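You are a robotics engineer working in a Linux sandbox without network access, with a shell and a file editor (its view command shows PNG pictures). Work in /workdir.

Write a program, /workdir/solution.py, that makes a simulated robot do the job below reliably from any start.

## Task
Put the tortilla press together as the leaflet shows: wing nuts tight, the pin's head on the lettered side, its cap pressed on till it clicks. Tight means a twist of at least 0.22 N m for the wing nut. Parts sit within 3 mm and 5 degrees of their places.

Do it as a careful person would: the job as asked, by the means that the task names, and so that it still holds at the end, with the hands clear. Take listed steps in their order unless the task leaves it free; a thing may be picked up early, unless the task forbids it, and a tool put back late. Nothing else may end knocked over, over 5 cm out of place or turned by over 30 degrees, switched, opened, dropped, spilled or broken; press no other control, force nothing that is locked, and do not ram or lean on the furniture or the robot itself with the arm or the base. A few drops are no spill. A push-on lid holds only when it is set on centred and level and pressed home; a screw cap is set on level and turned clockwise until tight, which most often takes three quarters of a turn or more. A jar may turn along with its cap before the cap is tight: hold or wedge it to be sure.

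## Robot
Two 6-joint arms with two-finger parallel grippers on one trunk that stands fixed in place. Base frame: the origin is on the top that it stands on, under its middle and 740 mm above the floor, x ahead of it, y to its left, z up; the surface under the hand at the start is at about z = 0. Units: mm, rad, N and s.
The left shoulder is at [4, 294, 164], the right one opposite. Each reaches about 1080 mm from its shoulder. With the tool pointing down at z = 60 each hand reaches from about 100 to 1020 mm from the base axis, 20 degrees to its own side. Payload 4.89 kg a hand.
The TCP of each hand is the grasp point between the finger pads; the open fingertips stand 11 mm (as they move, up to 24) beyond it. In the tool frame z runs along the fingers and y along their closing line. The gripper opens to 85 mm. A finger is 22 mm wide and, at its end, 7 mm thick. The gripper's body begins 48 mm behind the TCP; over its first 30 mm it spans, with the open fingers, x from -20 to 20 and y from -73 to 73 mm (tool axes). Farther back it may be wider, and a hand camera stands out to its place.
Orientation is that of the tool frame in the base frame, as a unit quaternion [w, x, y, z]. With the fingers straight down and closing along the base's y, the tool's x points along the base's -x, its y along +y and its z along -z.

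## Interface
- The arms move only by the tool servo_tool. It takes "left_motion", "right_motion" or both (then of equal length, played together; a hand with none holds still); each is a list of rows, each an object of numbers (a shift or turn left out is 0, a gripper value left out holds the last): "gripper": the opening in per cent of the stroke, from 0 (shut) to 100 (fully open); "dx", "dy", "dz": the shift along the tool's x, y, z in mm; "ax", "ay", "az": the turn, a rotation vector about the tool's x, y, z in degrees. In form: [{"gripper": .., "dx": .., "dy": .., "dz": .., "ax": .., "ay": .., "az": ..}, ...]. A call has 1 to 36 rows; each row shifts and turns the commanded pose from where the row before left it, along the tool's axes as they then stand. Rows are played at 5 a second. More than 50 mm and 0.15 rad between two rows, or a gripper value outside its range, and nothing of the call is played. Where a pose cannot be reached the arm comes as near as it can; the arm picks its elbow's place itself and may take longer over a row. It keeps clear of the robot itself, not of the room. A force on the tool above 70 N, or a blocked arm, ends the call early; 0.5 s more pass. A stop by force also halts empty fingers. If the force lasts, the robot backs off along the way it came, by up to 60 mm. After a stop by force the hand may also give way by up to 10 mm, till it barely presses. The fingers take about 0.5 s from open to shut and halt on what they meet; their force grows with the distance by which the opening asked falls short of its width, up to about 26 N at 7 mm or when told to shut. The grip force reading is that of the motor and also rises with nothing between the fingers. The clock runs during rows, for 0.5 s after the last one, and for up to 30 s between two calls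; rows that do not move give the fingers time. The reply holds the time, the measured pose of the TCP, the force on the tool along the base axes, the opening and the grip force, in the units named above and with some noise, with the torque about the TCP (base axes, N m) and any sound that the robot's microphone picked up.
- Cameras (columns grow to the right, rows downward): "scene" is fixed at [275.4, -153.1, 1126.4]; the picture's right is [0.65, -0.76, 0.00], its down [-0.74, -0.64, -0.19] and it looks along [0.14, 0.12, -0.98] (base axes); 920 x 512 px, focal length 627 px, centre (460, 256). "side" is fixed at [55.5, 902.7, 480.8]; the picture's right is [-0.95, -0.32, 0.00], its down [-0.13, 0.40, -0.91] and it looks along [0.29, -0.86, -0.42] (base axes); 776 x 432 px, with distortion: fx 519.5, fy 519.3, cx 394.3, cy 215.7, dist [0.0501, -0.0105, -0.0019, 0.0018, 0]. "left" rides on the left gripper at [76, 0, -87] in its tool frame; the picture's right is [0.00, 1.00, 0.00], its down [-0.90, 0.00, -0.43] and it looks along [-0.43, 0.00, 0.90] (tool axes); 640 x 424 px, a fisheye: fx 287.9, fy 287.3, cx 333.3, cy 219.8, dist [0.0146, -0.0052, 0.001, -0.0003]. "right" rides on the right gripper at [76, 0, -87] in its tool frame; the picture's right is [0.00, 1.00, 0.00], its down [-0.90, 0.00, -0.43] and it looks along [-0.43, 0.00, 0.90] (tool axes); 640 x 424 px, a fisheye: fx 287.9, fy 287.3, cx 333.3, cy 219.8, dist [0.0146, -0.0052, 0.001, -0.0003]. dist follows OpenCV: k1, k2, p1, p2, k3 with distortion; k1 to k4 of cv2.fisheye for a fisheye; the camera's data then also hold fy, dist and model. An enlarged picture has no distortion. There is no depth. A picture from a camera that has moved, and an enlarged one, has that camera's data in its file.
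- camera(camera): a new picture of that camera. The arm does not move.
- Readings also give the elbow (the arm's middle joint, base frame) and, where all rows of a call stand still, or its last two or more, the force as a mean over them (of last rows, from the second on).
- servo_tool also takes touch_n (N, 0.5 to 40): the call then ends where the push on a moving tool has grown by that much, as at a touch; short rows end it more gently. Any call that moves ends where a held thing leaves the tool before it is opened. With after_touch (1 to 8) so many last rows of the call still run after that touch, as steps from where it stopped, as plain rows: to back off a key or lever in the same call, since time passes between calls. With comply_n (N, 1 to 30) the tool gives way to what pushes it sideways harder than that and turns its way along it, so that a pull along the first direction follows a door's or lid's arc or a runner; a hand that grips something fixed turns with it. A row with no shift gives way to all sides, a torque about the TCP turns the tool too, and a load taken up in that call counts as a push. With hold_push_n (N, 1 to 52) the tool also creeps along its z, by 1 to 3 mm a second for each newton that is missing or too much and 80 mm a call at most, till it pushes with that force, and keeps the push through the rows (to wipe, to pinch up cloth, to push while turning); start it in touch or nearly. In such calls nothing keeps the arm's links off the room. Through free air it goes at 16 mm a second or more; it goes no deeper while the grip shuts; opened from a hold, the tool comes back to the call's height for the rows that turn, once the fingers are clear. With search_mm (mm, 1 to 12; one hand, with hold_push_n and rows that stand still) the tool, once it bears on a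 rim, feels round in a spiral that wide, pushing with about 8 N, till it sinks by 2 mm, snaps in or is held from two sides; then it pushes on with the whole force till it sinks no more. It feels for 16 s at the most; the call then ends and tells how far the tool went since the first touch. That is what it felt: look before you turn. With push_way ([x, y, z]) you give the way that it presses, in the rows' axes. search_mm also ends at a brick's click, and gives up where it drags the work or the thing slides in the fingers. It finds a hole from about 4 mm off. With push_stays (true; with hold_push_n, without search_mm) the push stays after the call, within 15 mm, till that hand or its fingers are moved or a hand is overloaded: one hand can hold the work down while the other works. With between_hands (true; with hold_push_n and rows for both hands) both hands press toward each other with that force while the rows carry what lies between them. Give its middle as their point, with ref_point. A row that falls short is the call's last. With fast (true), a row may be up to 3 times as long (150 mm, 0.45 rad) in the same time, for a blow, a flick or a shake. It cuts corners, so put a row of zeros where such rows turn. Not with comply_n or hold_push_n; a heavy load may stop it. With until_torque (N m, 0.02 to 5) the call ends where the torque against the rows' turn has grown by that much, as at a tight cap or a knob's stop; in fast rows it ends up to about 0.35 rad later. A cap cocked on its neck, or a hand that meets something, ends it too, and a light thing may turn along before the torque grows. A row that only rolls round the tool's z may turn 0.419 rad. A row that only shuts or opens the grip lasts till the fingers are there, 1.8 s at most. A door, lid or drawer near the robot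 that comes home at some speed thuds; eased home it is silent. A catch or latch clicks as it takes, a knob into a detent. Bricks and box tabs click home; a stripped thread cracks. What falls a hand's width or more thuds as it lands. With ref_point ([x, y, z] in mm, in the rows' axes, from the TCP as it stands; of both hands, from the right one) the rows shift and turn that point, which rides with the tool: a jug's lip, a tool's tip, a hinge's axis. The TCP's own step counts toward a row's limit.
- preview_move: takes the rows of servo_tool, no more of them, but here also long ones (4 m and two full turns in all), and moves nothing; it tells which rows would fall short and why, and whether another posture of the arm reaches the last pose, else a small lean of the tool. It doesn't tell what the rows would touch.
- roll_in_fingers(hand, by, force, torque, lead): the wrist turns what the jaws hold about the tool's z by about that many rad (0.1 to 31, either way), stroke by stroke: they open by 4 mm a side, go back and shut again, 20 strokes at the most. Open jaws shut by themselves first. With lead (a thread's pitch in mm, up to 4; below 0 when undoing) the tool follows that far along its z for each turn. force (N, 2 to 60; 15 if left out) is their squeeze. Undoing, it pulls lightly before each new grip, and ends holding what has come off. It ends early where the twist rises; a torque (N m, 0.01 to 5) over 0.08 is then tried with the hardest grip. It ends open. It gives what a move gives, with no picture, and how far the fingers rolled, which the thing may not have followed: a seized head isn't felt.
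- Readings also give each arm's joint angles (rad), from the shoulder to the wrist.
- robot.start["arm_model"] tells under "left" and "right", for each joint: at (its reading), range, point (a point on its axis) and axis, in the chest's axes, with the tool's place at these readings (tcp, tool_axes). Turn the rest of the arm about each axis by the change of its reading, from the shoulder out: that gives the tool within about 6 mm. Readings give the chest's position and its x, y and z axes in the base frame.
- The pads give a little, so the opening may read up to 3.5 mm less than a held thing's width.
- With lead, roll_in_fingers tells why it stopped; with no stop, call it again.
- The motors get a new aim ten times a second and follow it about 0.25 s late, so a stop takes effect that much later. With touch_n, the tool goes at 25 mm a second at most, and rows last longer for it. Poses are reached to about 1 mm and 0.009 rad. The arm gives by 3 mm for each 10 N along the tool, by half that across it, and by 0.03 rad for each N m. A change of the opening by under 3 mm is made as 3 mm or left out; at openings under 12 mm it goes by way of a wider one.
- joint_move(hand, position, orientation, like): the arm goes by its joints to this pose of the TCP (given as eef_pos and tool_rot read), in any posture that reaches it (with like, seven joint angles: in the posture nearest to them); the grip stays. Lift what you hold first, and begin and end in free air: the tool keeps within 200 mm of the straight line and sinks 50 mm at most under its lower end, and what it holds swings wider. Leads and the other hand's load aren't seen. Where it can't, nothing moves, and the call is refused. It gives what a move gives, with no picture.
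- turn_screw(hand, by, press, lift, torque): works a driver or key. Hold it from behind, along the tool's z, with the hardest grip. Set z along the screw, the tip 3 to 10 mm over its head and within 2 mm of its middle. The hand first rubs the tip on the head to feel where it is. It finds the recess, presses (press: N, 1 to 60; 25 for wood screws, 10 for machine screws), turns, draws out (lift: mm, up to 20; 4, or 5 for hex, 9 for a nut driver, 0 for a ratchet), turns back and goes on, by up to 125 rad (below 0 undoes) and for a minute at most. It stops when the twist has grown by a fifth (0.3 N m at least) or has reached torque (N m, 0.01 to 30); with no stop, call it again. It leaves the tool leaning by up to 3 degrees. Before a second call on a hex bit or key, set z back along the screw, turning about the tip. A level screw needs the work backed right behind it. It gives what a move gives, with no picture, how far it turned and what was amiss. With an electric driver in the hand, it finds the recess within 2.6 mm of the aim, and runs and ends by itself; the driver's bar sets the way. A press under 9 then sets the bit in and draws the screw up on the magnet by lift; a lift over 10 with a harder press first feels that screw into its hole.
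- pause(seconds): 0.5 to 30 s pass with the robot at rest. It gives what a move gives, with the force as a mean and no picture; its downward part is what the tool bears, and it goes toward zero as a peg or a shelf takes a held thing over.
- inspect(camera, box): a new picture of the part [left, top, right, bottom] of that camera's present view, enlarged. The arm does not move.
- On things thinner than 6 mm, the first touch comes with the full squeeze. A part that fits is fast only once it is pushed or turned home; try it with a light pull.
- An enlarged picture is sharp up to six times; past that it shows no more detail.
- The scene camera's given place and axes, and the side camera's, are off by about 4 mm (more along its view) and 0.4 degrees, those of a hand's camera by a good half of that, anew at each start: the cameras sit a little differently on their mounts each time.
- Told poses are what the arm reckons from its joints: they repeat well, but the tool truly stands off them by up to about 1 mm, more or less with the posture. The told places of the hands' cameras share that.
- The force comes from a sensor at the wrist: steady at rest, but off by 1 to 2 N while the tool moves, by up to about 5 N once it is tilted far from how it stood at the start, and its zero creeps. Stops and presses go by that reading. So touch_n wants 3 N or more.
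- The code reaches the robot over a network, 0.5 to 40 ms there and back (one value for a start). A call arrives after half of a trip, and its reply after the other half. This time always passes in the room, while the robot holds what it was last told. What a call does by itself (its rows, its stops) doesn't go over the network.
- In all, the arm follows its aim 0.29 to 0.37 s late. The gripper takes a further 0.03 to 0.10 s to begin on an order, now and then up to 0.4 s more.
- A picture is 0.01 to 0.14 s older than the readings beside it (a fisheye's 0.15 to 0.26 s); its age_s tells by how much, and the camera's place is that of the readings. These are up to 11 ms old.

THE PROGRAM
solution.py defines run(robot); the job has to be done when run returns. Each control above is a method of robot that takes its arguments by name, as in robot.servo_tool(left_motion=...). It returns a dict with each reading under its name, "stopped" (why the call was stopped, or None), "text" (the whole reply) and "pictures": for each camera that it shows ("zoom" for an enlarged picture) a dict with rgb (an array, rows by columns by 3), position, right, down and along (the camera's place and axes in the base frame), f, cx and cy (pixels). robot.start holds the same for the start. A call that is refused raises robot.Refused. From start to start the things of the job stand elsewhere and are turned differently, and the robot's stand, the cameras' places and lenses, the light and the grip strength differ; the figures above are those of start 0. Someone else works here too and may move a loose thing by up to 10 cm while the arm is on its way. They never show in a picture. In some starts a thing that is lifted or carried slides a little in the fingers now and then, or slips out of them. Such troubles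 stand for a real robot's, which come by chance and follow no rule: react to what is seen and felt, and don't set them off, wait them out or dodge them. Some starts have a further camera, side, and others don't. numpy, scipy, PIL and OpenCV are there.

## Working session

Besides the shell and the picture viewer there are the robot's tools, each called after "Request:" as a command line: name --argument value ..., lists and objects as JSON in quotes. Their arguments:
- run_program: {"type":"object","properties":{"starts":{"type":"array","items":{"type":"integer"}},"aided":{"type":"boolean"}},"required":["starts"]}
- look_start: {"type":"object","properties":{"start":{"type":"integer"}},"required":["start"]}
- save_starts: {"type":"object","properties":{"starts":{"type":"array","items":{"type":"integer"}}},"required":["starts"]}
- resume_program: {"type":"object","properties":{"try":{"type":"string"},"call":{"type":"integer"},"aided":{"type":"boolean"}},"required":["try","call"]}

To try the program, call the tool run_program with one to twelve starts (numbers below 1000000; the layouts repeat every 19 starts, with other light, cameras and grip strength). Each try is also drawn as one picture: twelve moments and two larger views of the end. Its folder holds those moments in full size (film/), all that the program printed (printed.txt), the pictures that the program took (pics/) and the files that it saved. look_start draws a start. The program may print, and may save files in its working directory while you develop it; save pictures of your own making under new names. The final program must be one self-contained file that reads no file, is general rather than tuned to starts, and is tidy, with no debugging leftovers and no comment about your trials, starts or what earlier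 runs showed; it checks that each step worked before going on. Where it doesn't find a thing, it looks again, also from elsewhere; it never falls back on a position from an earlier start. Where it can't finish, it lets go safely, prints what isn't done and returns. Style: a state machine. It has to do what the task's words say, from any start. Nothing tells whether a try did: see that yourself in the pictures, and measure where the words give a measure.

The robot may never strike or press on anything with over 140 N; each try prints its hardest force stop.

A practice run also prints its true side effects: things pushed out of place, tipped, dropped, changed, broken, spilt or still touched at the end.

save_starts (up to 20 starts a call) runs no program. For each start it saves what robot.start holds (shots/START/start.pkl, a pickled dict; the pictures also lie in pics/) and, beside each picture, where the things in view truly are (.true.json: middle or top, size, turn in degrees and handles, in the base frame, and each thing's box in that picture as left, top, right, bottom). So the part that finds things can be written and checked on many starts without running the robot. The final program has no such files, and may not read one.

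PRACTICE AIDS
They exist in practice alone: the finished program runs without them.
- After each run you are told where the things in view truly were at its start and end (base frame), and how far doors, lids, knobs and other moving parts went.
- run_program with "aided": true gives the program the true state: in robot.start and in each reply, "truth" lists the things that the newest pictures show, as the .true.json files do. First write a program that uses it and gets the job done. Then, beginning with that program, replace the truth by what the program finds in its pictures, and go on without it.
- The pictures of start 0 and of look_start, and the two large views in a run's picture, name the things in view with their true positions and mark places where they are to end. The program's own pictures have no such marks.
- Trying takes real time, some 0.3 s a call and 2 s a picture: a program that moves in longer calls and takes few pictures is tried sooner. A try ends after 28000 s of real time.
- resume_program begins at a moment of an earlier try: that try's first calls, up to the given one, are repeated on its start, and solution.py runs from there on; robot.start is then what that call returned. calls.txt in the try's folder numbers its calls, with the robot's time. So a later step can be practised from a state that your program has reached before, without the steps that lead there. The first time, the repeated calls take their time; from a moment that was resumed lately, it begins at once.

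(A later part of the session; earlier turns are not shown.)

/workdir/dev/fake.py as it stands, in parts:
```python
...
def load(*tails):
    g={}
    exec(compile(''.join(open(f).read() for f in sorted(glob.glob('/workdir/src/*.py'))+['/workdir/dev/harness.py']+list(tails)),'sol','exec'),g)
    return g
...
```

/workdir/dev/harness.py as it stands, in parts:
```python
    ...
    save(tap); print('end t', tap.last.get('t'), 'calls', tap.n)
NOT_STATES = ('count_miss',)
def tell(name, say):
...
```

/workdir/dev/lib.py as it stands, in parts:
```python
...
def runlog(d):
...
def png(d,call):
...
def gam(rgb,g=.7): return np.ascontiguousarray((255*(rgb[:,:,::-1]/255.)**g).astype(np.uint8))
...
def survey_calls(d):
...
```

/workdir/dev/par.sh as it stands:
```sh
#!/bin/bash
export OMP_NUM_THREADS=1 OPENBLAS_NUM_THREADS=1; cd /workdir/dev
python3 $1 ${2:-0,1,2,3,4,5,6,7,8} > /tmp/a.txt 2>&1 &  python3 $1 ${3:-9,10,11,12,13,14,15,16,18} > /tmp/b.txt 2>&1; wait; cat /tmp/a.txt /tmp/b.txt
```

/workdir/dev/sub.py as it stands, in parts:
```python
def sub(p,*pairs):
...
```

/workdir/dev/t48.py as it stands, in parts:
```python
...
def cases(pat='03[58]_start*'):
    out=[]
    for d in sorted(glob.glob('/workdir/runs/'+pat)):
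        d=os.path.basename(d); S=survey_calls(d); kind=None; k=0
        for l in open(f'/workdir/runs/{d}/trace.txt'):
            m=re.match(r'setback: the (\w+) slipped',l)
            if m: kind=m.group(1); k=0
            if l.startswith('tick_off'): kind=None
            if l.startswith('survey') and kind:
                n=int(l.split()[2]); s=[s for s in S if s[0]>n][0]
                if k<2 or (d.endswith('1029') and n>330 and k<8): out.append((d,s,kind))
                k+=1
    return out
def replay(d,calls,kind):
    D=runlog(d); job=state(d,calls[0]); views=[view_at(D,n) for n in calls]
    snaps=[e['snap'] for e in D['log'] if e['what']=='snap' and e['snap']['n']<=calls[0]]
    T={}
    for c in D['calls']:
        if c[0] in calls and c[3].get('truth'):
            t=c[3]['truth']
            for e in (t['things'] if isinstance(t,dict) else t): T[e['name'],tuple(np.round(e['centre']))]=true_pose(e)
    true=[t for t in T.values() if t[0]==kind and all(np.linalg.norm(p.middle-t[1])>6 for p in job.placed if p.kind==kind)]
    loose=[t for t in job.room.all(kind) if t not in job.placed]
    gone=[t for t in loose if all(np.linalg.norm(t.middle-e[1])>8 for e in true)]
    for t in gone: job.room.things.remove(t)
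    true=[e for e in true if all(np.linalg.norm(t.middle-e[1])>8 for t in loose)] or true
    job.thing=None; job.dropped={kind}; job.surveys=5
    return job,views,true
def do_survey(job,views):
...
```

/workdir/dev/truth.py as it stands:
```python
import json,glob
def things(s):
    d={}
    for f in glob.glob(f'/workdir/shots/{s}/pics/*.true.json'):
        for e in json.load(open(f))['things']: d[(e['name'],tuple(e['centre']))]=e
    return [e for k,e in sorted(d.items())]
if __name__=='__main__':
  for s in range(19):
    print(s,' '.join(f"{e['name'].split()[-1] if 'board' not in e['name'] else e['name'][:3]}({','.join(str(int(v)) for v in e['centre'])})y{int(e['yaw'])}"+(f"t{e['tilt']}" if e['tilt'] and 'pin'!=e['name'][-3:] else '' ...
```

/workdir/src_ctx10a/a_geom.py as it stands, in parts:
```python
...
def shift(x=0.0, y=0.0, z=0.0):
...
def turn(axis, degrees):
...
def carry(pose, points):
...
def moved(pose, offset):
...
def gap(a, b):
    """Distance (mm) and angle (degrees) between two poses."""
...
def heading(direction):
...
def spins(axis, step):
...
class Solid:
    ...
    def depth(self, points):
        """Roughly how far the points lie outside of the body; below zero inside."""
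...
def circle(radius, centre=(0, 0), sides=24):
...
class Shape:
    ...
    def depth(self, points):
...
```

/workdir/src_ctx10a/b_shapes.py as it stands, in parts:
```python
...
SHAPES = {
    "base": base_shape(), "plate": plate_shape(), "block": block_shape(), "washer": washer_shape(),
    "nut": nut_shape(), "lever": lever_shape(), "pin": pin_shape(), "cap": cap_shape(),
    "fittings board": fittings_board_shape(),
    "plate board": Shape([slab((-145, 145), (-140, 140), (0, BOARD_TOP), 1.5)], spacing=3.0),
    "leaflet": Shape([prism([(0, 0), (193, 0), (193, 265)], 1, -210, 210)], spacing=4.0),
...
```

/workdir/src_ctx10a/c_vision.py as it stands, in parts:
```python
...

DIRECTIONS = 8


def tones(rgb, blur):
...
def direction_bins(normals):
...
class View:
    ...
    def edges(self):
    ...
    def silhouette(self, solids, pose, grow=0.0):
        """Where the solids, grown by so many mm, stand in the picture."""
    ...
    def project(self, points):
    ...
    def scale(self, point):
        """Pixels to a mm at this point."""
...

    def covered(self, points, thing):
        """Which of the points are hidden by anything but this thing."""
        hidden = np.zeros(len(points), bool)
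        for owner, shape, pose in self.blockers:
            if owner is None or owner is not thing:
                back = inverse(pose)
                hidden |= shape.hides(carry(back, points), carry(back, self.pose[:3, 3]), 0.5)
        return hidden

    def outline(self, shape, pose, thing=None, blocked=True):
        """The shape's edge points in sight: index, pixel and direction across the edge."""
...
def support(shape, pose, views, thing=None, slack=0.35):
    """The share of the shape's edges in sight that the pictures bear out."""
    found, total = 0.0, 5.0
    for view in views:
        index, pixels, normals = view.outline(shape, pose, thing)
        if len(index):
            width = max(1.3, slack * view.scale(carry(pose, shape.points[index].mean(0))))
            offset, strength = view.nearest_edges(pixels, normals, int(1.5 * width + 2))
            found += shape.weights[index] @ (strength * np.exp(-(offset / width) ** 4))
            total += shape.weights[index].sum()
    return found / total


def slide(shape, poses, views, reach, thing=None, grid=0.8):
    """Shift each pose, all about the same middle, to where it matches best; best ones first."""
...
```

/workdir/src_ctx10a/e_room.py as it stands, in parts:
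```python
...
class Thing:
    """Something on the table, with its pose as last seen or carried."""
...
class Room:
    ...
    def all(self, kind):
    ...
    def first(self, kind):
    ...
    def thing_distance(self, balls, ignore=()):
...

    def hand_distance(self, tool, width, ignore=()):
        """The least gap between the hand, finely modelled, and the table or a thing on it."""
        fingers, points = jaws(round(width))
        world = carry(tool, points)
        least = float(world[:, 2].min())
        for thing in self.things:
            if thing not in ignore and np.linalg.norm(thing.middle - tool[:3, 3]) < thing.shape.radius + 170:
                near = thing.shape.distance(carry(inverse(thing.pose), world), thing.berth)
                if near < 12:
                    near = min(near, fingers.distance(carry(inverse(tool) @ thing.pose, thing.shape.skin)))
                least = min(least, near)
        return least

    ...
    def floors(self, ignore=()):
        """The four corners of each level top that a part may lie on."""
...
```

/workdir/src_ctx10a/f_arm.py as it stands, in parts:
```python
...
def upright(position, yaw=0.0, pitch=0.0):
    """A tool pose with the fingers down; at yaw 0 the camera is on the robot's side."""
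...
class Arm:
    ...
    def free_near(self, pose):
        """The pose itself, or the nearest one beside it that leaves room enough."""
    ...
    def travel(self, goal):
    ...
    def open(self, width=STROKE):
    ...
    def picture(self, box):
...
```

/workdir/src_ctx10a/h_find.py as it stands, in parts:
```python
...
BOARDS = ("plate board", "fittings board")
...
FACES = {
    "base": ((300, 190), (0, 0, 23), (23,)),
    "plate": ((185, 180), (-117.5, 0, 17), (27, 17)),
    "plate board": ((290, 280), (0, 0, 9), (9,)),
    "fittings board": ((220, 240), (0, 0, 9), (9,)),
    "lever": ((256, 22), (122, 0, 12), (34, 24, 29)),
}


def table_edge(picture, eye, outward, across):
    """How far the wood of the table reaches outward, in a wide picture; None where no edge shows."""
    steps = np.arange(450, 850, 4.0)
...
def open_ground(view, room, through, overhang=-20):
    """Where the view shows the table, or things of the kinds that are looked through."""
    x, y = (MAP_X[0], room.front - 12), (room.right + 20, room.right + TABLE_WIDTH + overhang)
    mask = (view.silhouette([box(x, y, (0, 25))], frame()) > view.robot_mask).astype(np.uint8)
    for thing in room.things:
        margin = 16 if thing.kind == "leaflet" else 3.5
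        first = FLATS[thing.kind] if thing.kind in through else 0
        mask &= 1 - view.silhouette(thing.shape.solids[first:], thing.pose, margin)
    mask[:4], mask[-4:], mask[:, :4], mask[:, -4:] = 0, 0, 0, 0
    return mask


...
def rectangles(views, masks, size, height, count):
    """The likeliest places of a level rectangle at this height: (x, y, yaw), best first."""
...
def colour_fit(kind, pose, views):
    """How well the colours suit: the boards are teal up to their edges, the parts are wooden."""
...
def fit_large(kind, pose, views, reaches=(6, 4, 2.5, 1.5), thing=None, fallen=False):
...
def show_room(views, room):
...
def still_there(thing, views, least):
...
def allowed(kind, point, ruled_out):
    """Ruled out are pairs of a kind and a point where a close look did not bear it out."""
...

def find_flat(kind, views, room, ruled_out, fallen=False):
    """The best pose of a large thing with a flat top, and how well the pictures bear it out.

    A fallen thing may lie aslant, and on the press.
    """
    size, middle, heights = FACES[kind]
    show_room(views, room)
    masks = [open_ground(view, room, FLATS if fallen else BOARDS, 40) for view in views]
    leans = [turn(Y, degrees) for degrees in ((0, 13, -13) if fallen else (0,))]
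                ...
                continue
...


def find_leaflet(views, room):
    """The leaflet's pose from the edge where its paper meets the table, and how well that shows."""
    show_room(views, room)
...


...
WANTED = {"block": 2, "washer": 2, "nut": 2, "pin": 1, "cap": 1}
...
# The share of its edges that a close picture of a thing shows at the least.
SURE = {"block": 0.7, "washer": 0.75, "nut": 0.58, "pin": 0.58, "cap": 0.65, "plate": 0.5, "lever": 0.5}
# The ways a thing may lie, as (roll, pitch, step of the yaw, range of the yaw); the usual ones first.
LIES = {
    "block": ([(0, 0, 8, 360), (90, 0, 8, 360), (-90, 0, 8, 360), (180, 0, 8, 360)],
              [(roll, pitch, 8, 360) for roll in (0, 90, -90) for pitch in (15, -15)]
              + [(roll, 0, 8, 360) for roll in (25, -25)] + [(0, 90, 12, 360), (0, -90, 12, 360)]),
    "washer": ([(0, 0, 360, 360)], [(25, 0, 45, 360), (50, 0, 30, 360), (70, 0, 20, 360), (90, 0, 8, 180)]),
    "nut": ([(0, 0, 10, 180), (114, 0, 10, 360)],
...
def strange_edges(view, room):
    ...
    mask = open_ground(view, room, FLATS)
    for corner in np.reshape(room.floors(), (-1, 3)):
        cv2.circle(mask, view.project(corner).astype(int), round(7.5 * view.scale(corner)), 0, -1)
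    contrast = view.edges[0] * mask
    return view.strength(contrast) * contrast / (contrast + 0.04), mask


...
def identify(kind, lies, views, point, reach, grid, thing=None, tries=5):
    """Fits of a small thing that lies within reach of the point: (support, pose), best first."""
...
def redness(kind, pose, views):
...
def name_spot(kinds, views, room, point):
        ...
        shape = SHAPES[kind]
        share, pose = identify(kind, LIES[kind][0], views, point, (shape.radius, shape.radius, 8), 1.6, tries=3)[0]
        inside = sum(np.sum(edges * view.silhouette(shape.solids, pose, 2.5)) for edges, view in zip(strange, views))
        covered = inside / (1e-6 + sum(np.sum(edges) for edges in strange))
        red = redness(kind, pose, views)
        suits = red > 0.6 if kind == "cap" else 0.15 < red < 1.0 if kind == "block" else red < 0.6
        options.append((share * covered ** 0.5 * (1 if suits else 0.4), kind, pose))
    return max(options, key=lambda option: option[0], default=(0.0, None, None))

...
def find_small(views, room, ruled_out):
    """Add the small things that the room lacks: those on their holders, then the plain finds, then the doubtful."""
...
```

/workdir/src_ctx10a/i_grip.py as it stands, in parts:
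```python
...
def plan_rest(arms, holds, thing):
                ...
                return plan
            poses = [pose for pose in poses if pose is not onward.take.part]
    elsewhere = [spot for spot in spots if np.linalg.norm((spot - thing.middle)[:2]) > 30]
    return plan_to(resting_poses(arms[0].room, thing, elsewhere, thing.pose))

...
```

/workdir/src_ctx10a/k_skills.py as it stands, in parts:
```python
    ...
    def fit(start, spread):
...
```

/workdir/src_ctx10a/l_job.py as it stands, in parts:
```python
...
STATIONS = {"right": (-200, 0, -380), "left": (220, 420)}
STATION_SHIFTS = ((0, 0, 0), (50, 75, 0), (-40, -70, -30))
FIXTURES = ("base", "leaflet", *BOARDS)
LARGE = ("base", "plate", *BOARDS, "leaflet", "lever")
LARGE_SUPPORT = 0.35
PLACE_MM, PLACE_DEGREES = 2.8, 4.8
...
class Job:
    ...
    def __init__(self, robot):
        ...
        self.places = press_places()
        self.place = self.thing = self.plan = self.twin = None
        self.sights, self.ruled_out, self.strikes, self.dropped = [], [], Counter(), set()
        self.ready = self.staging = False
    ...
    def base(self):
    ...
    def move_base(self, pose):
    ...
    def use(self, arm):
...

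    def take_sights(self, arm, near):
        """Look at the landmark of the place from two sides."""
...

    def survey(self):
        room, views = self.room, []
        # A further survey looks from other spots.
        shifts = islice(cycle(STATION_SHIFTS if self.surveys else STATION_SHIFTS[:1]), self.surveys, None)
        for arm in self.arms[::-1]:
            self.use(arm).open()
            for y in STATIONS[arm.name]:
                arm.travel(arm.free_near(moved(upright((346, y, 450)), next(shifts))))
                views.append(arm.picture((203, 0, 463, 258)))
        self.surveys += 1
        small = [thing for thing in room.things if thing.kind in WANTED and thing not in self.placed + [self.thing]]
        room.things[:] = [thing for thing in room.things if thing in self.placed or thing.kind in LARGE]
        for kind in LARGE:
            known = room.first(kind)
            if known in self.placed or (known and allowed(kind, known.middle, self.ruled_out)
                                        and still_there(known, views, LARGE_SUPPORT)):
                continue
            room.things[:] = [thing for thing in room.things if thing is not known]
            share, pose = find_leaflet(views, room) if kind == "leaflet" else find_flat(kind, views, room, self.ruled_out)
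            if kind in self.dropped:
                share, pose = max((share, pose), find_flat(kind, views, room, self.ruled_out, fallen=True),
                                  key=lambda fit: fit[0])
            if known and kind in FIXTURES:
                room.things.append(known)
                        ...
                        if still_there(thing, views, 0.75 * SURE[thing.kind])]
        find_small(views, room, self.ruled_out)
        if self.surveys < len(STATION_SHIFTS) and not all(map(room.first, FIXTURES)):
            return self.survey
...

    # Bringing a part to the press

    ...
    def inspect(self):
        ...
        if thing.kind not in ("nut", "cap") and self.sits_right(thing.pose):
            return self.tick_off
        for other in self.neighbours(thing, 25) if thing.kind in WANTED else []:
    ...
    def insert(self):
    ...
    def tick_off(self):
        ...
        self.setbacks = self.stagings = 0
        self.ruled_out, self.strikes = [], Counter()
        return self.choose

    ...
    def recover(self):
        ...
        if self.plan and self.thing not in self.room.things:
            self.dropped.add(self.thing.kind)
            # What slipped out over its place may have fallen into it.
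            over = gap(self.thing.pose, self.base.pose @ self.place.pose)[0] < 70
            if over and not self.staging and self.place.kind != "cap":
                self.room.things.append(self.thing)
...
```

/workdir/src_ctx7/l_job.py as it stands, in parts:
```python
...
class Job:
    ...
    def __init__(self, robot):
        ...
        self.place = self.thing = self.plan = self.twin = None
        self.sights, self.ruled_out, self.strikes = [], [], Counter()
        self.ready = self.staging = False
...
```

View /workdir/my/a.png

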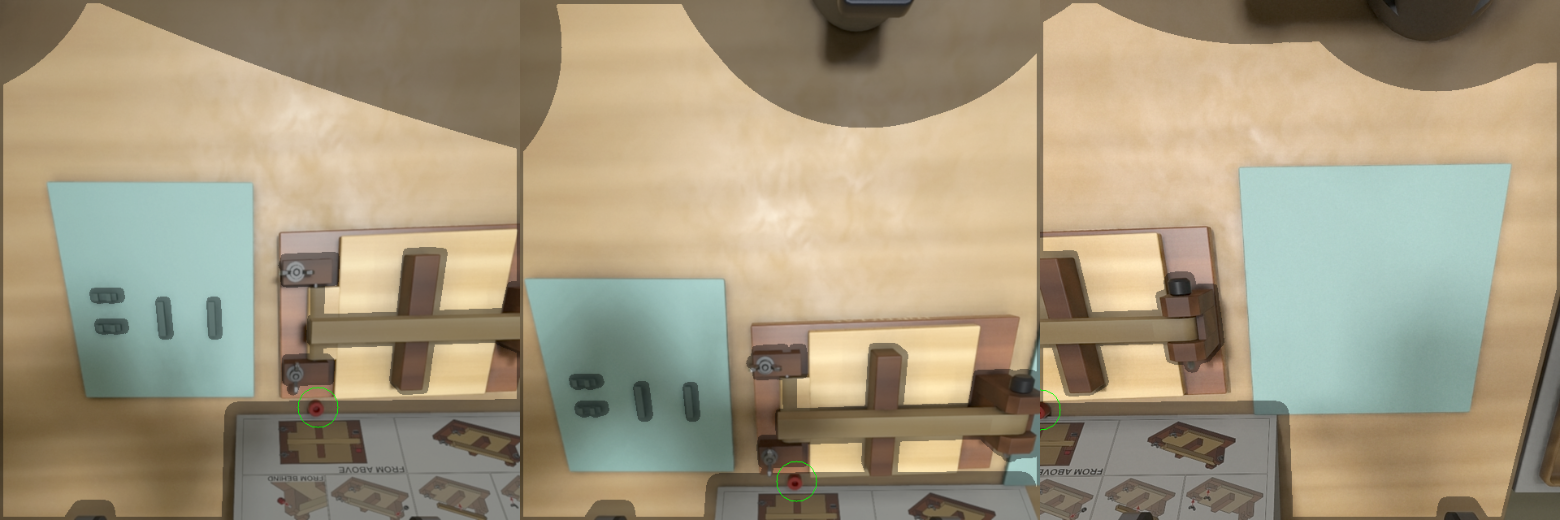

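```bash
cd /workdir/dev; python3 - <<'E'
from lib import *
S=survey_calls('048_start1049'); S2=survey_calls('048_start1045'); S2=[s for s in S2 if s[0]>447][0]
ims=[gam(png('048_start1049',n)) for n in (S[1][1],S[1][3])]+[gam(png('048_start1045',n)) for n in (S2[1],S2[3])]
cv2.imwrite('../my/a.png',np.vstack([np.hstack([cv2.resize(i,(560,560)) for i in ims[k:k+2]]) for k in (0,2)]))
for d,n in (('048_start1049',S[1][1]),('048_start1045',S2[1])):
    print([e for c in runlog(d)['calls'] if c[0]==n for e in c[3]['truth'] if e['name'] in('top plate','press lever')])
E
```

```text
[{'name': 'top plate', 'centre': [347.0, 74.0, 93.0], 'size': [219.0, 180.0, 56.0], 'yaw': -96.0, 'tilt': 25, 'foot_top_z': [19.0, 168.0]}, {'name': 'press lever', 'centre': [234.0, 383.0, 22.0], 'size': [262.0, 22.0, 24.0], 'yaw': -91.0, 'tilt': 0, 'foot_top_z': [10.0, 34.0]}]
[{'name': 'top plate', 'centre': [386.0, 48.0, 52.0], 'size': [219.0, 180.0, 56.0], 'yaw': -91.0, 'tilt': 0, 'foot_top_z': [24.0, 80.0]}, {'name': 'press lever', 'centre': [386.0, 62.0, 92.0], 'size': [262.0, 22.0, 24.0], 'yaw': -91.0, 'tilt': 0, 'foot_top_z': [80.0, 104.0]}]
```

View /workdir/my/a.png

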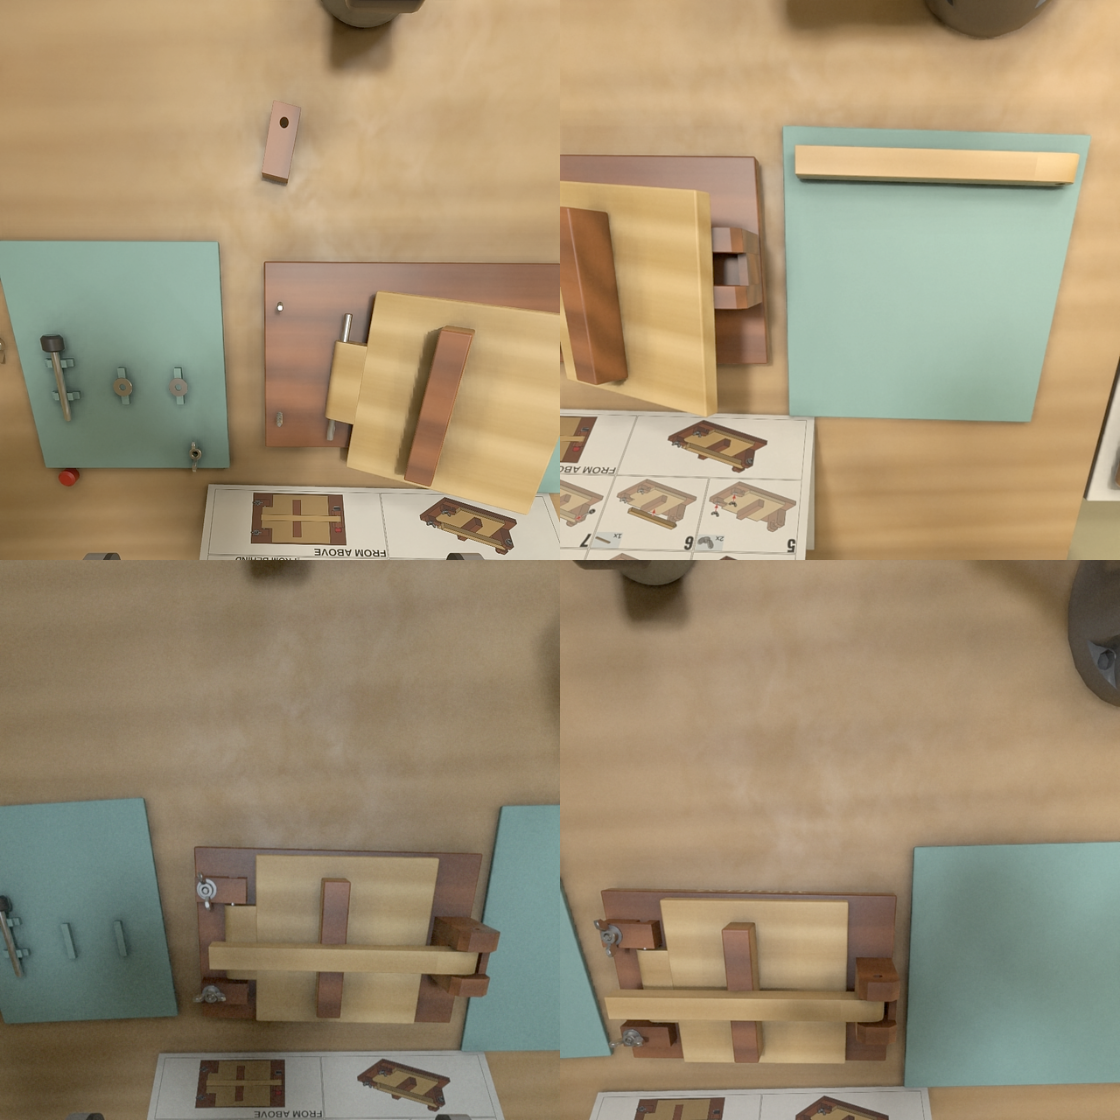

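```bash
cd /workdir; cat > /tmp/e.py <<'E'
import sys; sys.path.insert(0,'/workdir/dev')
from sub import sub
sub('src/c_vision.py',('''    def covered(self, points, thing):''','''    def discount(self, things):
        """Wipe out the edges that these things account for."""
        for thing in things:
            _, pixels, normals = self.outline(thing.shape, thing.pose, thing)
            radius = round(WIPE * self.scale(thing.middle))
            for (pixel, direction), aside in product(zip(pixels.astype(int), direction_bins(normals)), (-1, 0, 1)):
                cv2.circle(self.edges[0][(direction + aside) % DIRECTIONS], pixel, radius, 0, -1)

    def covered(self, points, thing):'''),('DIRECTIONS = 8\n','DIRECTIONS = 8\nWIPE = 2.5\n'))
s=open('/workdir/src/h_find.py').read()
i=s.index('def find_flat('); j=s.index('def find_leaflet(')
s=s[:i]+'''def best_large(kind, poses, views):
    """Of these poses of a large thing, the one that the pictures bear out best: (merit, pose)."""
    fits = [(support(SHAPES[kind], pose, views, slack=1.5) * colour_fit(kind, pose, views), pose) for pose in poses]
    return max(fits, key=lambda fit: fit[0], default=(0.0, None))


def find_flat(kind, views, room, ruled_out):
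    """The best pose of a large thing with a flat top that lies level: (merit, pose)."""
    size, middle, heights = FACES[kind]
    show_room(views, room)
    masks = [open_ground(view, room, BOARDS, 40) for view in views]
    poses, loose = [], [thing for thing in room.things if thing.kind not in BOARDS]
    for height in heights:
        for x, y, yaw in rectangles(views, masks, size, height, 5):
            if allowed(kind, np.array([x, y, 0]), ruled_out) and not (kind in BOARDS and room.height((x, y), loose)):
                poses += [fit_large(kind, shift(x, y, height) @ flip @ turn(Z, yaw) @ shift(*np.negative(middle)), views)
                          for flip in spins(Z, 90 if abs(size[0] - size[1]) <= 10 else 180)]
    return best_large(kind, poses, views)


def find_fallen(lost, views, room, ruled_out):
    """The best pose of a large thing near where it fell; it may lie aslant, and on the press: (merit, pose)."""
    shape, yaw, poses = lost.shape, heading(lost.pose[:3, 0]), []
    lies = [turn(Z, yaw + swing) @ turn(Y, lean) @ turn(X, roll) @ shift(*-shape.centre)
            for swing, lean, roll in product(*FALLS[lost.kind])]
    show_room(views, room)
    for height in range(15, 115, 16):
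        placed = [moved(lie, (*lost.middle[:2], height)) for lie in lies]
        poses += [fit_large(lost.kind, pose, views, (9, 6, 4, 2.5, 1.5), fallen=True)
                  for pose in slide(shape, placed, views, (120, 120, 0), grid=3)[:6]]
    middles = [np.append(carry(pose, shape.centre), 0) for pose in poses]
    return best_large(lost.kind, [pose for pose, middle in zip(poses, middles) if room.thing_distance(middle[None]) > 2
                                  and allowed(lost.kind, middle[:3], ruled_out)], views)


'''+s[j:]
s=s.replace('''    "lever": ((256, 22), (122, 0, 12), (34, 24, 29)),
}
''','''    "lever": ((256, 22), (122, 0, 12), (34, 24, 29)),
}
# The degrees by which a large thing may swing round, lean and roll when it falls.
FALLS = {"plate": (range(-40, 41, 5), (0, 13, -13, 26, -26), (0, 15, -15)),
         "lever": (range(-90, 90, 3), (0, 8, -8, 16, -16, 25, -25), (0,))}
''')
open('/workdir/src/h_find.py','w').write(s)
sub('src/l_job.py',('''            if kind in self.dropped:
                share, pose = max((share, pose), find_flat(kind, views, room, self.ruled_out, fallen=True),
                                  key=lambda fit: fit[0])
''',''),
('''        for kind in LARGE:
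            known = room.first(kind)
''','''        for kind in LARGE:
            known = room.first(kind)
            if self.lost and self.lost.kind == kind:
                continue
'''),
('''        find_small(views, room, self.ruled_out)
''','''        for view in views:
            view.discount(room.things)
        if self.lost and self.lost.kind in LARGE:
            share, pose = max(find_flat(self.lost.kind, views, room, self.ruled_out), find_fallen(self.lost, views, room, self.ruled_out),
                              key=lambda fit: fit[0])
            if share > LARGE_SUPPORT:
                room.things.append(Thing(self.lost.kind, pose))
        find_small(views, room, self.ruled_out)
'''))
E
python3 /tmp/e.py; cd dev; cat > t59.py <<'E'
import t48,lib
from t48 import *
def slip(d,n):
    at=None
    for l in open(f'/workdir/runs/{d}/trace.txt'):
        m=re.match(r'setback INJECT (\w+) \S+ \[(.*)\]',l)
        if m: at=(m.group(1),np.array(m.group(2).split(),float))
        if l.startswith('tick_off'): at=None
        if l.startswith('survey') and int(l.split()[2])>n-12: return at
for d,calls,kind in [c for c in cases(os.environ.get("PAT","0[34][58]_start*")) if c[2] in LARGE][int(sys.argv[1])::2]:
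    job,views,true=replay(d,calls,kind); t0=time.time(); at=slip(d,calls[0])
    if not true: continue
    job.room.things[:]=[t for t in job.room.things if t.kind!=kind]
    c=at[1] if at else true[0][1]+(30,30,0)
    job.lost=Thing(kind,moved(turn(Z,true[0][3]+17)@shift(*-SHAPES[kind].centre),c))
    out=[]
    for name in('find_flat','find_fallen'):
        def mk(f,name):
            def g(*a):
                t=time.time(); r=f(*a)
                if a[0] in(kind,job.lost): out.append(f"{name[5:]} {r[0]:.2f} {None if r[1] is None else (carry(r[1],SHAPES[kind].centre)-true[0][1]).round()} {time.time()-t:.0f}s")
                return r
            g.f=f; return g
        f=getattr(lib,name); setattr(lib,name,mk(getattr(f,'f',f),name))
    do_survey(job,views)
    print(d,calls[0],kind,true[0][1],true[0][2],'slip',at and (at[1]-true[0][1]).round()[:2],'|',*out,flush=True)
E
time ./par.sh t59.py 0 1
```

```text
035_start1010 495 lever [344. 235.  21.] 90 slip None | flat 0.56 [4. 2. 1.] 4s fallen 0.56 [ 3. -0.  5.] 17s
035_start1010 562 lever [395. -21.  91.] 90 slip [ 1. -0.] | flat 0.14 [  58. -298.  -79.] 4s fallen 0.82 [ 0. -0.  7.] 21s
035_start1017 522 lever [260. 383.  22.] 0 slip [10. -2.] | flat 0.81 [ -0.   4. -10.] 4s fallen 0.80 [ 0.  4. -6.] 17s
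038_start1028 411 lever [514. 401.  22.] 180 slip [-37. -54.] | flat 0.82 [ 1. -0.  0.] 4s fallen 0.82 [1. 0. 1.] 17s
038_start1039 913 lever [398.  40.  92.] 180 slip [-27.  25.] | flat 0.13 [-33. 486. -75.] 5s fallen 0.67 [-8. -1. 19.] 22s
038_start1041 71 plate [418. 228.  86.] 28 slip [-3. -4.] | flat 0.06 [-19. 159. -48.] 5s fallen 0.82 [ 1.  0. -0.] 28s
038_start1042 468 lever [328. 138.  63.] 87 slip [ 17. -37.] | flat 0.37 [201. 247. -46.] 4s fallen 0.66 [ 5. -1. -6.] 20s
048_start1045 472 lever [386.  62.  92.] 0 slip [0. 4.] | flat 0.12 [135. 551. -70.] 4s fallen 0.77 [  5.   6. -10.] 17s
048_start1049 70 plate [347.  74.  93.] 25 slip [-3. 14.] | flat 0.01 [ -49. -277.  -65.] 7s fallen 0.77 [ 1. -1. -1.] 31s
048_start1055 539 lever [492. 214.  21.] 176 slip [-91.  -3.] | flat 0.13 [ 35. 401.  -4.] 5s fallen 0.95 [-0.  1. -0.] 21s
048_start1059 55 plate [422. 393.  38.] 0 slip None | flat 0.80 [1. 1. 0.] 7s fallen 0.80 [1. 1. 1.] 26s
035_start1010 543 lever [395. -21.  91.] 90 slip [ 1. -0.] | flat 0.33 [-171.  437.  -69.] 4s fallen 0.82 [1. 0. 7.] 21s
035_start1017 58 plate [429. 431.  38.] 0 slip None | flat 0.74 [-0. -1. -1.] 6s fallen 0.77 [-0. -1. -1.] 26s
038_start1027 59 plate [340.  34.  52.] 0 slip [2. 1.] | flat 0.16 [ -13. -490.  -14.] 7s fallen 0.83 [ 0.  0. -0.] 29s
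038_start1039 892 lever [398.  40.  92.] 180 slip [-27.  25.] | flat 0.12 [129. 577. -75.] 4s fallen 0.72 [-2. -3. 15.] 22s
038_start1041 58 plate [418. 228.  86.] 28 slip [-3. -4.] | flat 0.30 [  1. -18. -49.] 6s fallen 0.85 [ 1.  0. -1.] 29s
038_start1042 455 lever [328. 138.  63.] 87 slip [ 17. -37.] | flat 0.39 [210. 254. -53.] 4s fallen 0.60 [2. 1. 0.] 19s
048_start1045 451 lever [386.  62.  92.] 0 slip [0. 4.] | flat 0.11 [  -1. -402.  -76.] 4s fallen 0.80 [ 4. -1. -9.] 21s
048_start1049 58 plate [347.  74.  93.] 25 slip [-3. 14.] | flat 0.17 [243. 294. -64.] 6s fallen 0.78 [ 2. -1.  0.] 32s
048_start1055 493 lever [492. 214.  21.] 176 slip [-91.  -3.] | flat 0.28 [-140.   26.    1.] 6s fallen 0.86 [-0.  0. -1.] 22s
048_start1058 463 lever [382. -49.  64.] 19 slip [  5. 107.] | flat 0.11 [ 87. 664. -52.] 5s fallen 0.74 [ 2.  1. -5.] 24s
real	5m22.360s
user	9m51.291s
sys	0m2.570s
```

```bash
cd /workdir; cat > /tmp/e.py <<'E'
import sys; sys.path.insert(0,'/workdir/dev')
from sub import sub
s=open('/workdir/src/l_job.py').read()
i=s.index('    def survey(self):'); j=s.index('    # Bringing a part to the press')
s=s[:i]+'''    def survey(self):
        room, views = self.room, self.overview()
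        small = [thing for thing in room.things if thing.kind in WANTED and thing not in self.placed + [self.thing]]
        room.things[:] = [thing for thing in room.things if thing in self.placed or thing.kind in LARGE]
        for kind in LARGE:
            self.update_large(kind, views)
        show_room(views, room)
        room.things += [Thing(thing.kind, thing.pose) for thing in small
                        if still_there(thing, views, 0.75 * SURE[thing.kind])]
        for view in views:
            view.discount(room.things)
        if self.lost and self.lost.kind in LARGE and not room.first(self.lost.kind):
            merit, pose = find_fallen(self.lost, views, room, self.ruled_out)
            if merit > LARGE_MERIT:
                room.things.append(Thing(self.lost.kind, pose))
        find_small(views, room, self.ruled_out)
        if self.surveys < len(STATION_SHIFTS) and not all(map(room.first, FIXTURES)):
            return self.survey
        return self.choose

'''+s[j:]
s=s.replace('''    def take_sights(self, arm, near):''','''    def overview(self):
        """Pictures of the whole table from above. A further survey looks from other spots."""
        shifts, views = islice(cycle(STATION_SHIFTS if self.surveys else STATION_SHIFTS[:1]), self.surveys, None), []
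        for arm in self.arms[::-1]:
            self.use(arm).open()
            for y in STATIONS[arm.name]:
                arm.travel(arm.free_near(moved(upright((346, y, 450)), next(shifts))))
                views.append(arm.picture(STRAIGHT_DOWN))
        self.surveys += 1
        return views

    def update_large(self, kind, views):
        """Keep a large thing that is still where it was; else seek it, unless it has fallen."""
        room, known = self.room, self.room.first(kind)
        if known in self.placed or (known and allowed(kind, known.middle, self.ruled_out)
                                    and still_there(known, views, LARGE_MERIT)):
            return
        room.things[:] = [thing for thing in room.things if thing is not known]
        if self.lost and self.lost.kind == kind:
            return
        merit, pose = find_leaflet(views, room) if kind == "leaflet" else find_flat(kind, views, room, self.ruled_out)
        if known and kind in FIXTURES:
            room.things.append(known)
            if merit > LARGE_MERIT and kind == "base":
                self.move_base(pose)
            elif merit > LARGE_MERIT:
                known.pose = pose
        elif merit > LARGE_MERIT:
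            room.things.append(Thing(kind, pose))

    def take_sights(self, arm, near):''')
open('/workdir/src/l_job.py','w').write(s)
sub('src/l_job.py',('LARGE_SUPPORT = 0.35','LARGE_MERIT = 0.35'),
('''FIXTURES = ("base"''','''STRAIGHT_DOWN = (203, 0, 463, 258)
FIXTURES = ("base"'''),
('self.place = self.thing = self.plan = self.twin = None','self.place = self.thing = self.plan = self.twin = self.lost = None'),
('self.sights, self.ruled_out, self.strikes, self.dropped = [], [], Counter(), set()','self.sights, self.ruled_out, self.strikes = [], [], Counter()'),
('''        self.ruled_out, self.strikes = [], Counter()
''','''        self.ruled_out, self.strikes, self.lost = [], Counter(), None
'''),
('''            self.dropped.add(self.thing.kind)
            # What slipped out over its place may have fallen into it.
            over = gap(self.thing.pose, self.base.pose @ self.place.pose)[0] < 70
''','''            self.lost = Thing(self.thing.kind, self.thing.pose)
            # What slipped out over its place may have fallen into it.
            over = gap(self.thing.pose, self.base.pose @ self.place.pose)[0] < 70
'''))
sub('src/h_find.py',('''    return best_large(lost.kind, [pose for pose, middle in zip(poses, middles) if room.thing_distance(middle[None]) > 2
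                                  and allowed(lost.kind, middle[:3], ruled_out)], views)
''','''    poses = [pose for pose, middle in zip(poses, middles)
             if room.thing_distance(middle[None]) > 2 and allowed(lost.kind, middle[:3], ruled_out)]
    return max(best_large(lost.kind, poses, views), find_flat(lost.kind, views, room, ruled_out), key=lambda fit: fit[0])
'''),
('''    """The best pose of a large thing near where it fell; it may lie aslant, and on the press: (merit, pose)."""''',
'''    """The best pose of a large thing that fell: aslant or on the press near there, else level: (merit, pose)."""'''),
('"lever": 0.5}','"lever": 0.6}'))
sub('dev/harness.py',("NOT_STATES = ('count_miss',)","NOT_STATES = ('count_miss', 'overview')"))
sub('dev/t48.py',("job.dropped={kind}; ",""))
E
python3 /tmp/e.py; time PAT='0[34][58]_start*' dev/par.sh t48.py 0 1 | cut -c1-150
```

```text
035_start1008 230 nut [([446.0, -343.0, 20.0], 0)] miss [1.]  16s
035_start1009 352 nut [([471.0, -361.0, 8.0], 89)] miss [4.]  8s
035_start1012 358 nut [([125.0, 51.0, 10.0], 0)] miss [1.]  1s
035_start1014 283 nut [([235.0, -243.0, 10.0], 0), ([470.0, -225.0, 20.0], 0)] miss [1. 1.]  1s
035_start1014 464 nut [([195.0, 0.0, 10.0], 0)] miss [2.]  2s
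035_start1017 251 washer [([398.0, -180.0, 19.0], 0)] miss [1.]  1s
035_start1023 177 block [([512.0, -307.0, 16.0], 60)] miss [4.]  7s
035_start1025 145 block [([359.0, -64.0, 49.0], 66), ([455.0, -60.0, 36.0], 0)] miss [98.  1.] <<< [[456.0, -60.0, 36.0]] 3s
038_start1026 158 washer [([444.0, -115.0, 1.0], 0)] miss [2.]  2s
038_start1027 309 nut [([420.0, -222.0, 17.0], 90)] miss [1.]  2s
038_start1029 103 block [([385.0, -131.0, 54.0], 90)] miss [1.]  11s
038_start1031 132 block [([312.0, -129.0, 19.0], 89)] miss [357.] <<< [[433.0, 207.0, 15.0]] 29s
038_start1038 252 nut [([472.0, -282.0, 10.0], 0)] miss [2.]  15s
038_start1038 616 cap [([619.0, -310.0, 10.0], 90)] miss [4.]  13s
038_start1041 526 nut [([313.0, -150.0, 34.0], 0), ([402.0, -138.0, 60.0], 0)] miss [ 2. 93.] <<< [[314.0, -149.0, 32.0]] 16s
038_start1044 133 block [([275.0, -160.0, 22.0], 0)] miss [2.]  3s
038_start1044 280 washer [([278.0, -30.0, 1.0], 180)] miss [0.]  1s
048_start1048 98 block [([472.0, -256.0, 19.0], 17)] miss [2.]  2s
048_start1048 319 nut [([444.0, -225.0, 9.0], 76)] miss [4.]  18s
048_start1051 202 block [([450.0, 399.0, 22.0], 180)] miss [1.]  2s
048_start1051 660 pin [([122.0, 107.0, 8.0], 95)] miss [6.]  39s
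048_start1053 376 nut [([327.0, -195.0, 34.0], 0)] miss [2.]  16s
048_start1055 219 washer [([414.0, -142.0, 11.0], 0)] miss [1.]  2s
048_start1056 422 nut [([244.0, -152.0, 8.0], 85)] miss [4.]  2s
048_start1058 239 nut [([426.0, -158.0, 16.0], 114)] miss [1.]  2s
048_start1059 284 washer [([450.0, -68.0, 49.0], 0), ([333.0, -62.0, 49.0], 180)] miss [999 999] <<< [] 11s
048_start1062 572 cap [([513.0, -48.0, 9.0], 180)] miss [248.] <<< [[441.0, 189.0, 18.0]] 16s
035_start1008 476 pin [([394.0, -306.0, 21.0], 90)] miss [2.]  3s
035_start1009 391 nut [([471.0, -361.0, 8.0], 89)] miss [1.]  1s
035_start1012 572 cap [([462.0, -169.0, 19.0], 0)] miss [5.]  2s
035_start1014 437 nut [([336.0, 198.0, 60.0], 0), ([498.0, 175.0, 10.0], 0)] miss [271. 211.] <<< [[469.0, -34.0, 19.0]] 18s
035_start1016 563 cap [([254.0, -321.0, 19.0], 0)] miss [2.]  2s
035_start1022 492 pin [([149.0, 138.0, 8.0], 95)] miss [7.]  32s
035_start1023 212 block [([446.0, -181.0, 22.0], 90)] miss [1.]  3s
035_start1025 163 block [([359.0, -64.0, 49.0], 66)] miss [6.]  1s
038_start1027 174 block [([317.0, -228.0, 22.0], 0)] miss [2.]  3s
038_start1028 525 cap [([496.0, 191.0, 10.0], 90)] miss [6.]  4s
038_start1029 242 block [([385.0, -131.0, 54.0], 90)] miss [1.]  10s
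038_start1031 144 block [([312.0, -129.0, 19.0], 89)] miss [4.]  3s
038_start1038 373 nut [([390.0, -196.0, 20.0], 0)] miss [4.]  18s
038_start1039 668 nut [([387.0, -110.0, 6.0], 114)] miss [9.]  20s
038_start1042 634 pin [([213.0, 104.0, 8.0], 95)] miss [2.]  4s
038_start1044 240 washer [([278.0, -30.0, 1.0], 180)] miss [2.]  2s
048_start1045 203 washer [([352.0, -114.0, 1.0], 0)] miss [4.]  2s
048_start1048 289 nut [([445.0, -225.0, 9.0], 76)] miss [2.]  2s
048_start1051 128 block [([230.0, -152.0, 12.0], 180)] miss [2.]  3s
048_start1051 642 pin [([122.0, 107.0, 8.0], 95)] miss [10.]  30s
048_start1053 359 nut [([327.0, -195.0, 34.0], 0)] miss [5.]  18s
048_start1053 586 cap [([449.0, 92.0, 9.0], 180)] miss [1.]  2s
048_start1056 97 block [([410.0, -135.0, 22.0], 90)] miss [2.]  12s
048_start1056 452 nut [([240.0, -147.0, 7.0], 88)] miss [1.]  2s
048_start1059 272 washer [([450.0, -68.0, 49.0], 0), ([333.0, -62.0, 49.0], 180)] miss [999 999] <<< [] 13s
048_start1062 553 cap [([513.0, -48.0, 9.0], 180)] miss [235.] <<< [[430.0, 170.0, 39.0]] 15s
real	4m12.229s
user	7m24.235s
sys	0m7.512s
```

```bash
cd /workdir/dev; cat > t52.py <<'E'
import t48,lib
from t48 import *
ns=lib.name_spot
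def n2(k,v,r,p):
    o=ns(k,v,r,p)
    if o[0]>.25:
        m=carry(o[2],SHAPES[o[1]].centre); print('  ',p.round(),round(o[0],2),o[1],m.round(),round(r.thing_distance(np.append(m,0)[None]),1))
    return o
lib.name_spot=n2
for d,calls,kind in cases('0[34][58]_start*'):
    if (d,calls[0]) in [[('038_start1031',132),('035_start1014',437),('048_start1059',272)],[('048_start1062',553),('048_start1062',572),('048_start1051',642)]][int(sys.argv[1])]:
        job,views,true=replay(d,calls,kind); print(d,calls[0],true); do_survey(job,views)
E
./par.sh t52.py 0 1
```

```text
035_start1014 437 [('nut', array([336., 198.,  60.]), 0, 105.0), ('nut', array([498., 175.,  10.]), 0, 73.0)]
   [486. 172.   9.] 0.34 nut [504. 182.   8.] 7.8
   [502. 178.   9.] 0.36 nut [506. 190.   4.] 4.3
   [430. -48.  35.] 0.28 nut [418. -43.  43.] 4.4
   [478. 158.  35.] 0.28 nut [478. 162.  45.] 15.0
   [424. -86.  35.] 0.31 nut [418. -89.  35.] 2.8
   [500. 194.   9.] 0.38 nut [503. 186.   7.] 6.7
   [484. -44.   9.] 0.55 nut [469. -34.  19.] -7.6
   [462.  88.  53.] 0.29 nut [460.  69.  50.] 1.5
   [484. -44.   9.] 0.55 nut [469. -34.  19.] -7.6
038_start1031 132 [('block', array([ 312., -129.,   19.]), 89, 100.0)]
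   [ 438. -204.   19.] 0.5 cap [ 439. -208.   14.] 3.8
   [ 440. -220.   19.] 0.5 cap [ 438. -208.   18.] 8.5
   [404. 214.   9.] 0.32 block [433. 207.  15.] -6.3
   [ 454. -208.   19.] 0.48 cap [ 439. -208.   14.] 3.7
   [ 424. -212.   19.] 0.54 cap [ 437. -208.   19.] 9.3
   [420. 212.  33.] 0.25 block [421. 189.  33.] 8.5
   [ 424. -212.   19.] 0.54 cap [ 437. -208.   19.] 9.3
   [404. 214.   9.] 0.32 block [433. 207.  15.] -6.3
048_start1059 272 [('washer', array([450., -68.,  49.]), 0, 73.0), ('washer', array([333., -62.,  49.]), 180, 41.0)]
   [432. -80.  27.] 0.28 washer [428. -77.  20.] 1.9
048_start1051 642 [('pin', array([122., 107.,   8.]), 95, -84.0)]
   [164. 116.   9.] 0.5 pin [124. 109.   9.] 9.4
   [150. 108.   9.] 0.5 pin [125. 111.  17.] 16.7
   [166. 100.   9.] 0.45 pin [122. 107.   1.] 1.3
   [382. 146.  33.] 0.32 pin [352. 135.  29.] -5.4
   [ 308. -164.    9.] 0.33 pin [ 352. -156.    1.] -0.0
   [378. 116.  33.] 0.26 pin [352. 135.  29.] -5.0
   [150. 108.   9.] 0.5 pin [125. 111.  17.] 16.7
048_start1062 553 [('cap', array([513., -48.,   9.]), 180, 16.0)]
   [432. 158.  34.] 0.43 cap [430. 170.  39.] 8.5
   [432. 158.  34.] 0.43 cap [430. 170.  39.] 8.5
048_start1062 572 [('cap', array([513., -48.,   9.]), 180, 16.0)]
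   [442. 202.  34.] 0.38 cap [440. 188.  20.] -5.3
   [426. 200.  34.] 0.47 cap [441. 189.  18.] -6.5
   [426. 200.  34.] 0.47 cap [441. 189.  18.] -6.5
```

```bash
cd /workdir; cat > /tmp/e.py <<'E'
import sys; sys.path.insert(0,'/workdir/dev')
from sub import sub
sub('src/h_find.py',('''        share, pose = identify(kind, LIES[kind][0], views, point, (shape.radius, shape.radius, 8), 1.6, tries=3)[0]
        inside = sum(np.sum(edges * view.silhouette(shape.solids, pose, 2.5)) for edges, view in zip(strange, views))
        covered = inside / (1e-6 + sum(np.sum(edges) for edges in strange))
        red = redness(kind, pose, views)
        suits = red > 0.6 if kind == "cap" else 0.15 < red < 1.0 if kind == "block" else red < 0.6
        options.append((share * covered ** 0.5 * (1 if suits else 0.4), kind, pose))
''','''        for share, pose in identify(kind, LIES[kind][0], views, point, (shape.radius, shape.radius, 8), 1.6, tries=3):
            inside = sum(np.sum(edges * view.silhouette(shape.solids, pose, 2.5)) for edges, view in zip(strange, views))
            covered = inside / (1e-6 + sum(np.sum(edges) for edges in strange))
            red = redness(kind, pose, views)
            suits = red > 0.6 if kind == "cap" else 0.15 < red < 1.0 if kind == "block" else red < 0.6
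            buried = room.depth(carry(pose, shape.centre)) > 4
            options.append((share * covered ** 0.5 * (1 if suits else 0.4) * (0.6 if buried else 1), kind, pose))
'''),
('''    middles = [np.append(carry(pose, shape.centre), 0) for pose in poses]
    poses = [pose for pose, middle in zip(poses, middles)
             if room.thing_distance(middle[None]) > 2 and allowed(lost.kind, middle[:3], ruled_out)]
''','''    poses = [pose for pose in poses
             if room.depth(middle := carry(pose, shape.centre)) < 0 and allowed(lost.kind, middle, ruled_out)]
'''),
('''    for corner in np.reshape(room.floors(), (-1, 3)):
        cv2.circle(mask, view.project(corner).astype(int), round(7.5 * view.scale(corner)), 0, -1)
''',''),
('margin = 16 if thing.kind == "leaflet" else 3.5','margin = 9 if thing.kind == "leaflet" else 3.5'))
sub('src/e_room.py',('''    def hand_distance(''','''    def depth(self, point):
        """How far the point lies inside the table or a thing; below zero in the open."""
        return -self.thing_distance(np.append(point, 0)[None])

    def hand_distance('''))
E
python3 /tmp/e.py; time PAT='0[34][58]_start*' dev/par.sh t48.py 0 1 | cut -c1-150 | awk '/<<</{print} {n++} END{print n}'; time PAT='0[34][458]_start*' dev/par.sh t51.py 0 1 | grep -v "14 14 \[\]"
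```

```text
035_start1025 145 block [([359.0, -64.0, 49.0], 66), ([455.0, -60.0, 36.0], 0)] miss [98.  1.] <<< [[456.0, -60.0, 36.0]] 4s
038_start1031 132 block [([312.0, -129.0, 19.0], 89)] miss [999] <<< [] 31s
038_start1041 526 nut [([313.0, -150.0, 34.0], 0), ([402.0, -138.0, 60.0], 0)] miss [ 2. 93.] <<< [[314.0, -149.0, 32.0]] 17s
048_start1059 284 washer [([450.0, -68.0, 49.0], 0), ([333.0, -62.0, 49.0], 180)] miss [283. 327.] <<< [[492.0, -345.0, 8.0]] 9s
035_start1014 437 nut [([336.0, 198.0, 60.0], 0), ([498.0, 175.0, 10.0], 0)] miss [318. 260.] <<< [[476.0, -84.0, 13.0]] 17s
038_start1039 668 nut [([387.0, -110.0, 6.0], 114)] miss [67.] <<< [[452.0, -93.0, 13.0]] 20s
048_start1059 272 washer [([450.0, -68.0, 49.0], 0), ([333.0, -62.0, 49.0], 180)] miss [999 999] <<< [] 12s
53
Still running in the background as job /tmp/bash_jobs.1000/a7c1ce057e55 (pid 28946).
real	4m12.246s
user	7m39.579s
sys	0m7.403s
```

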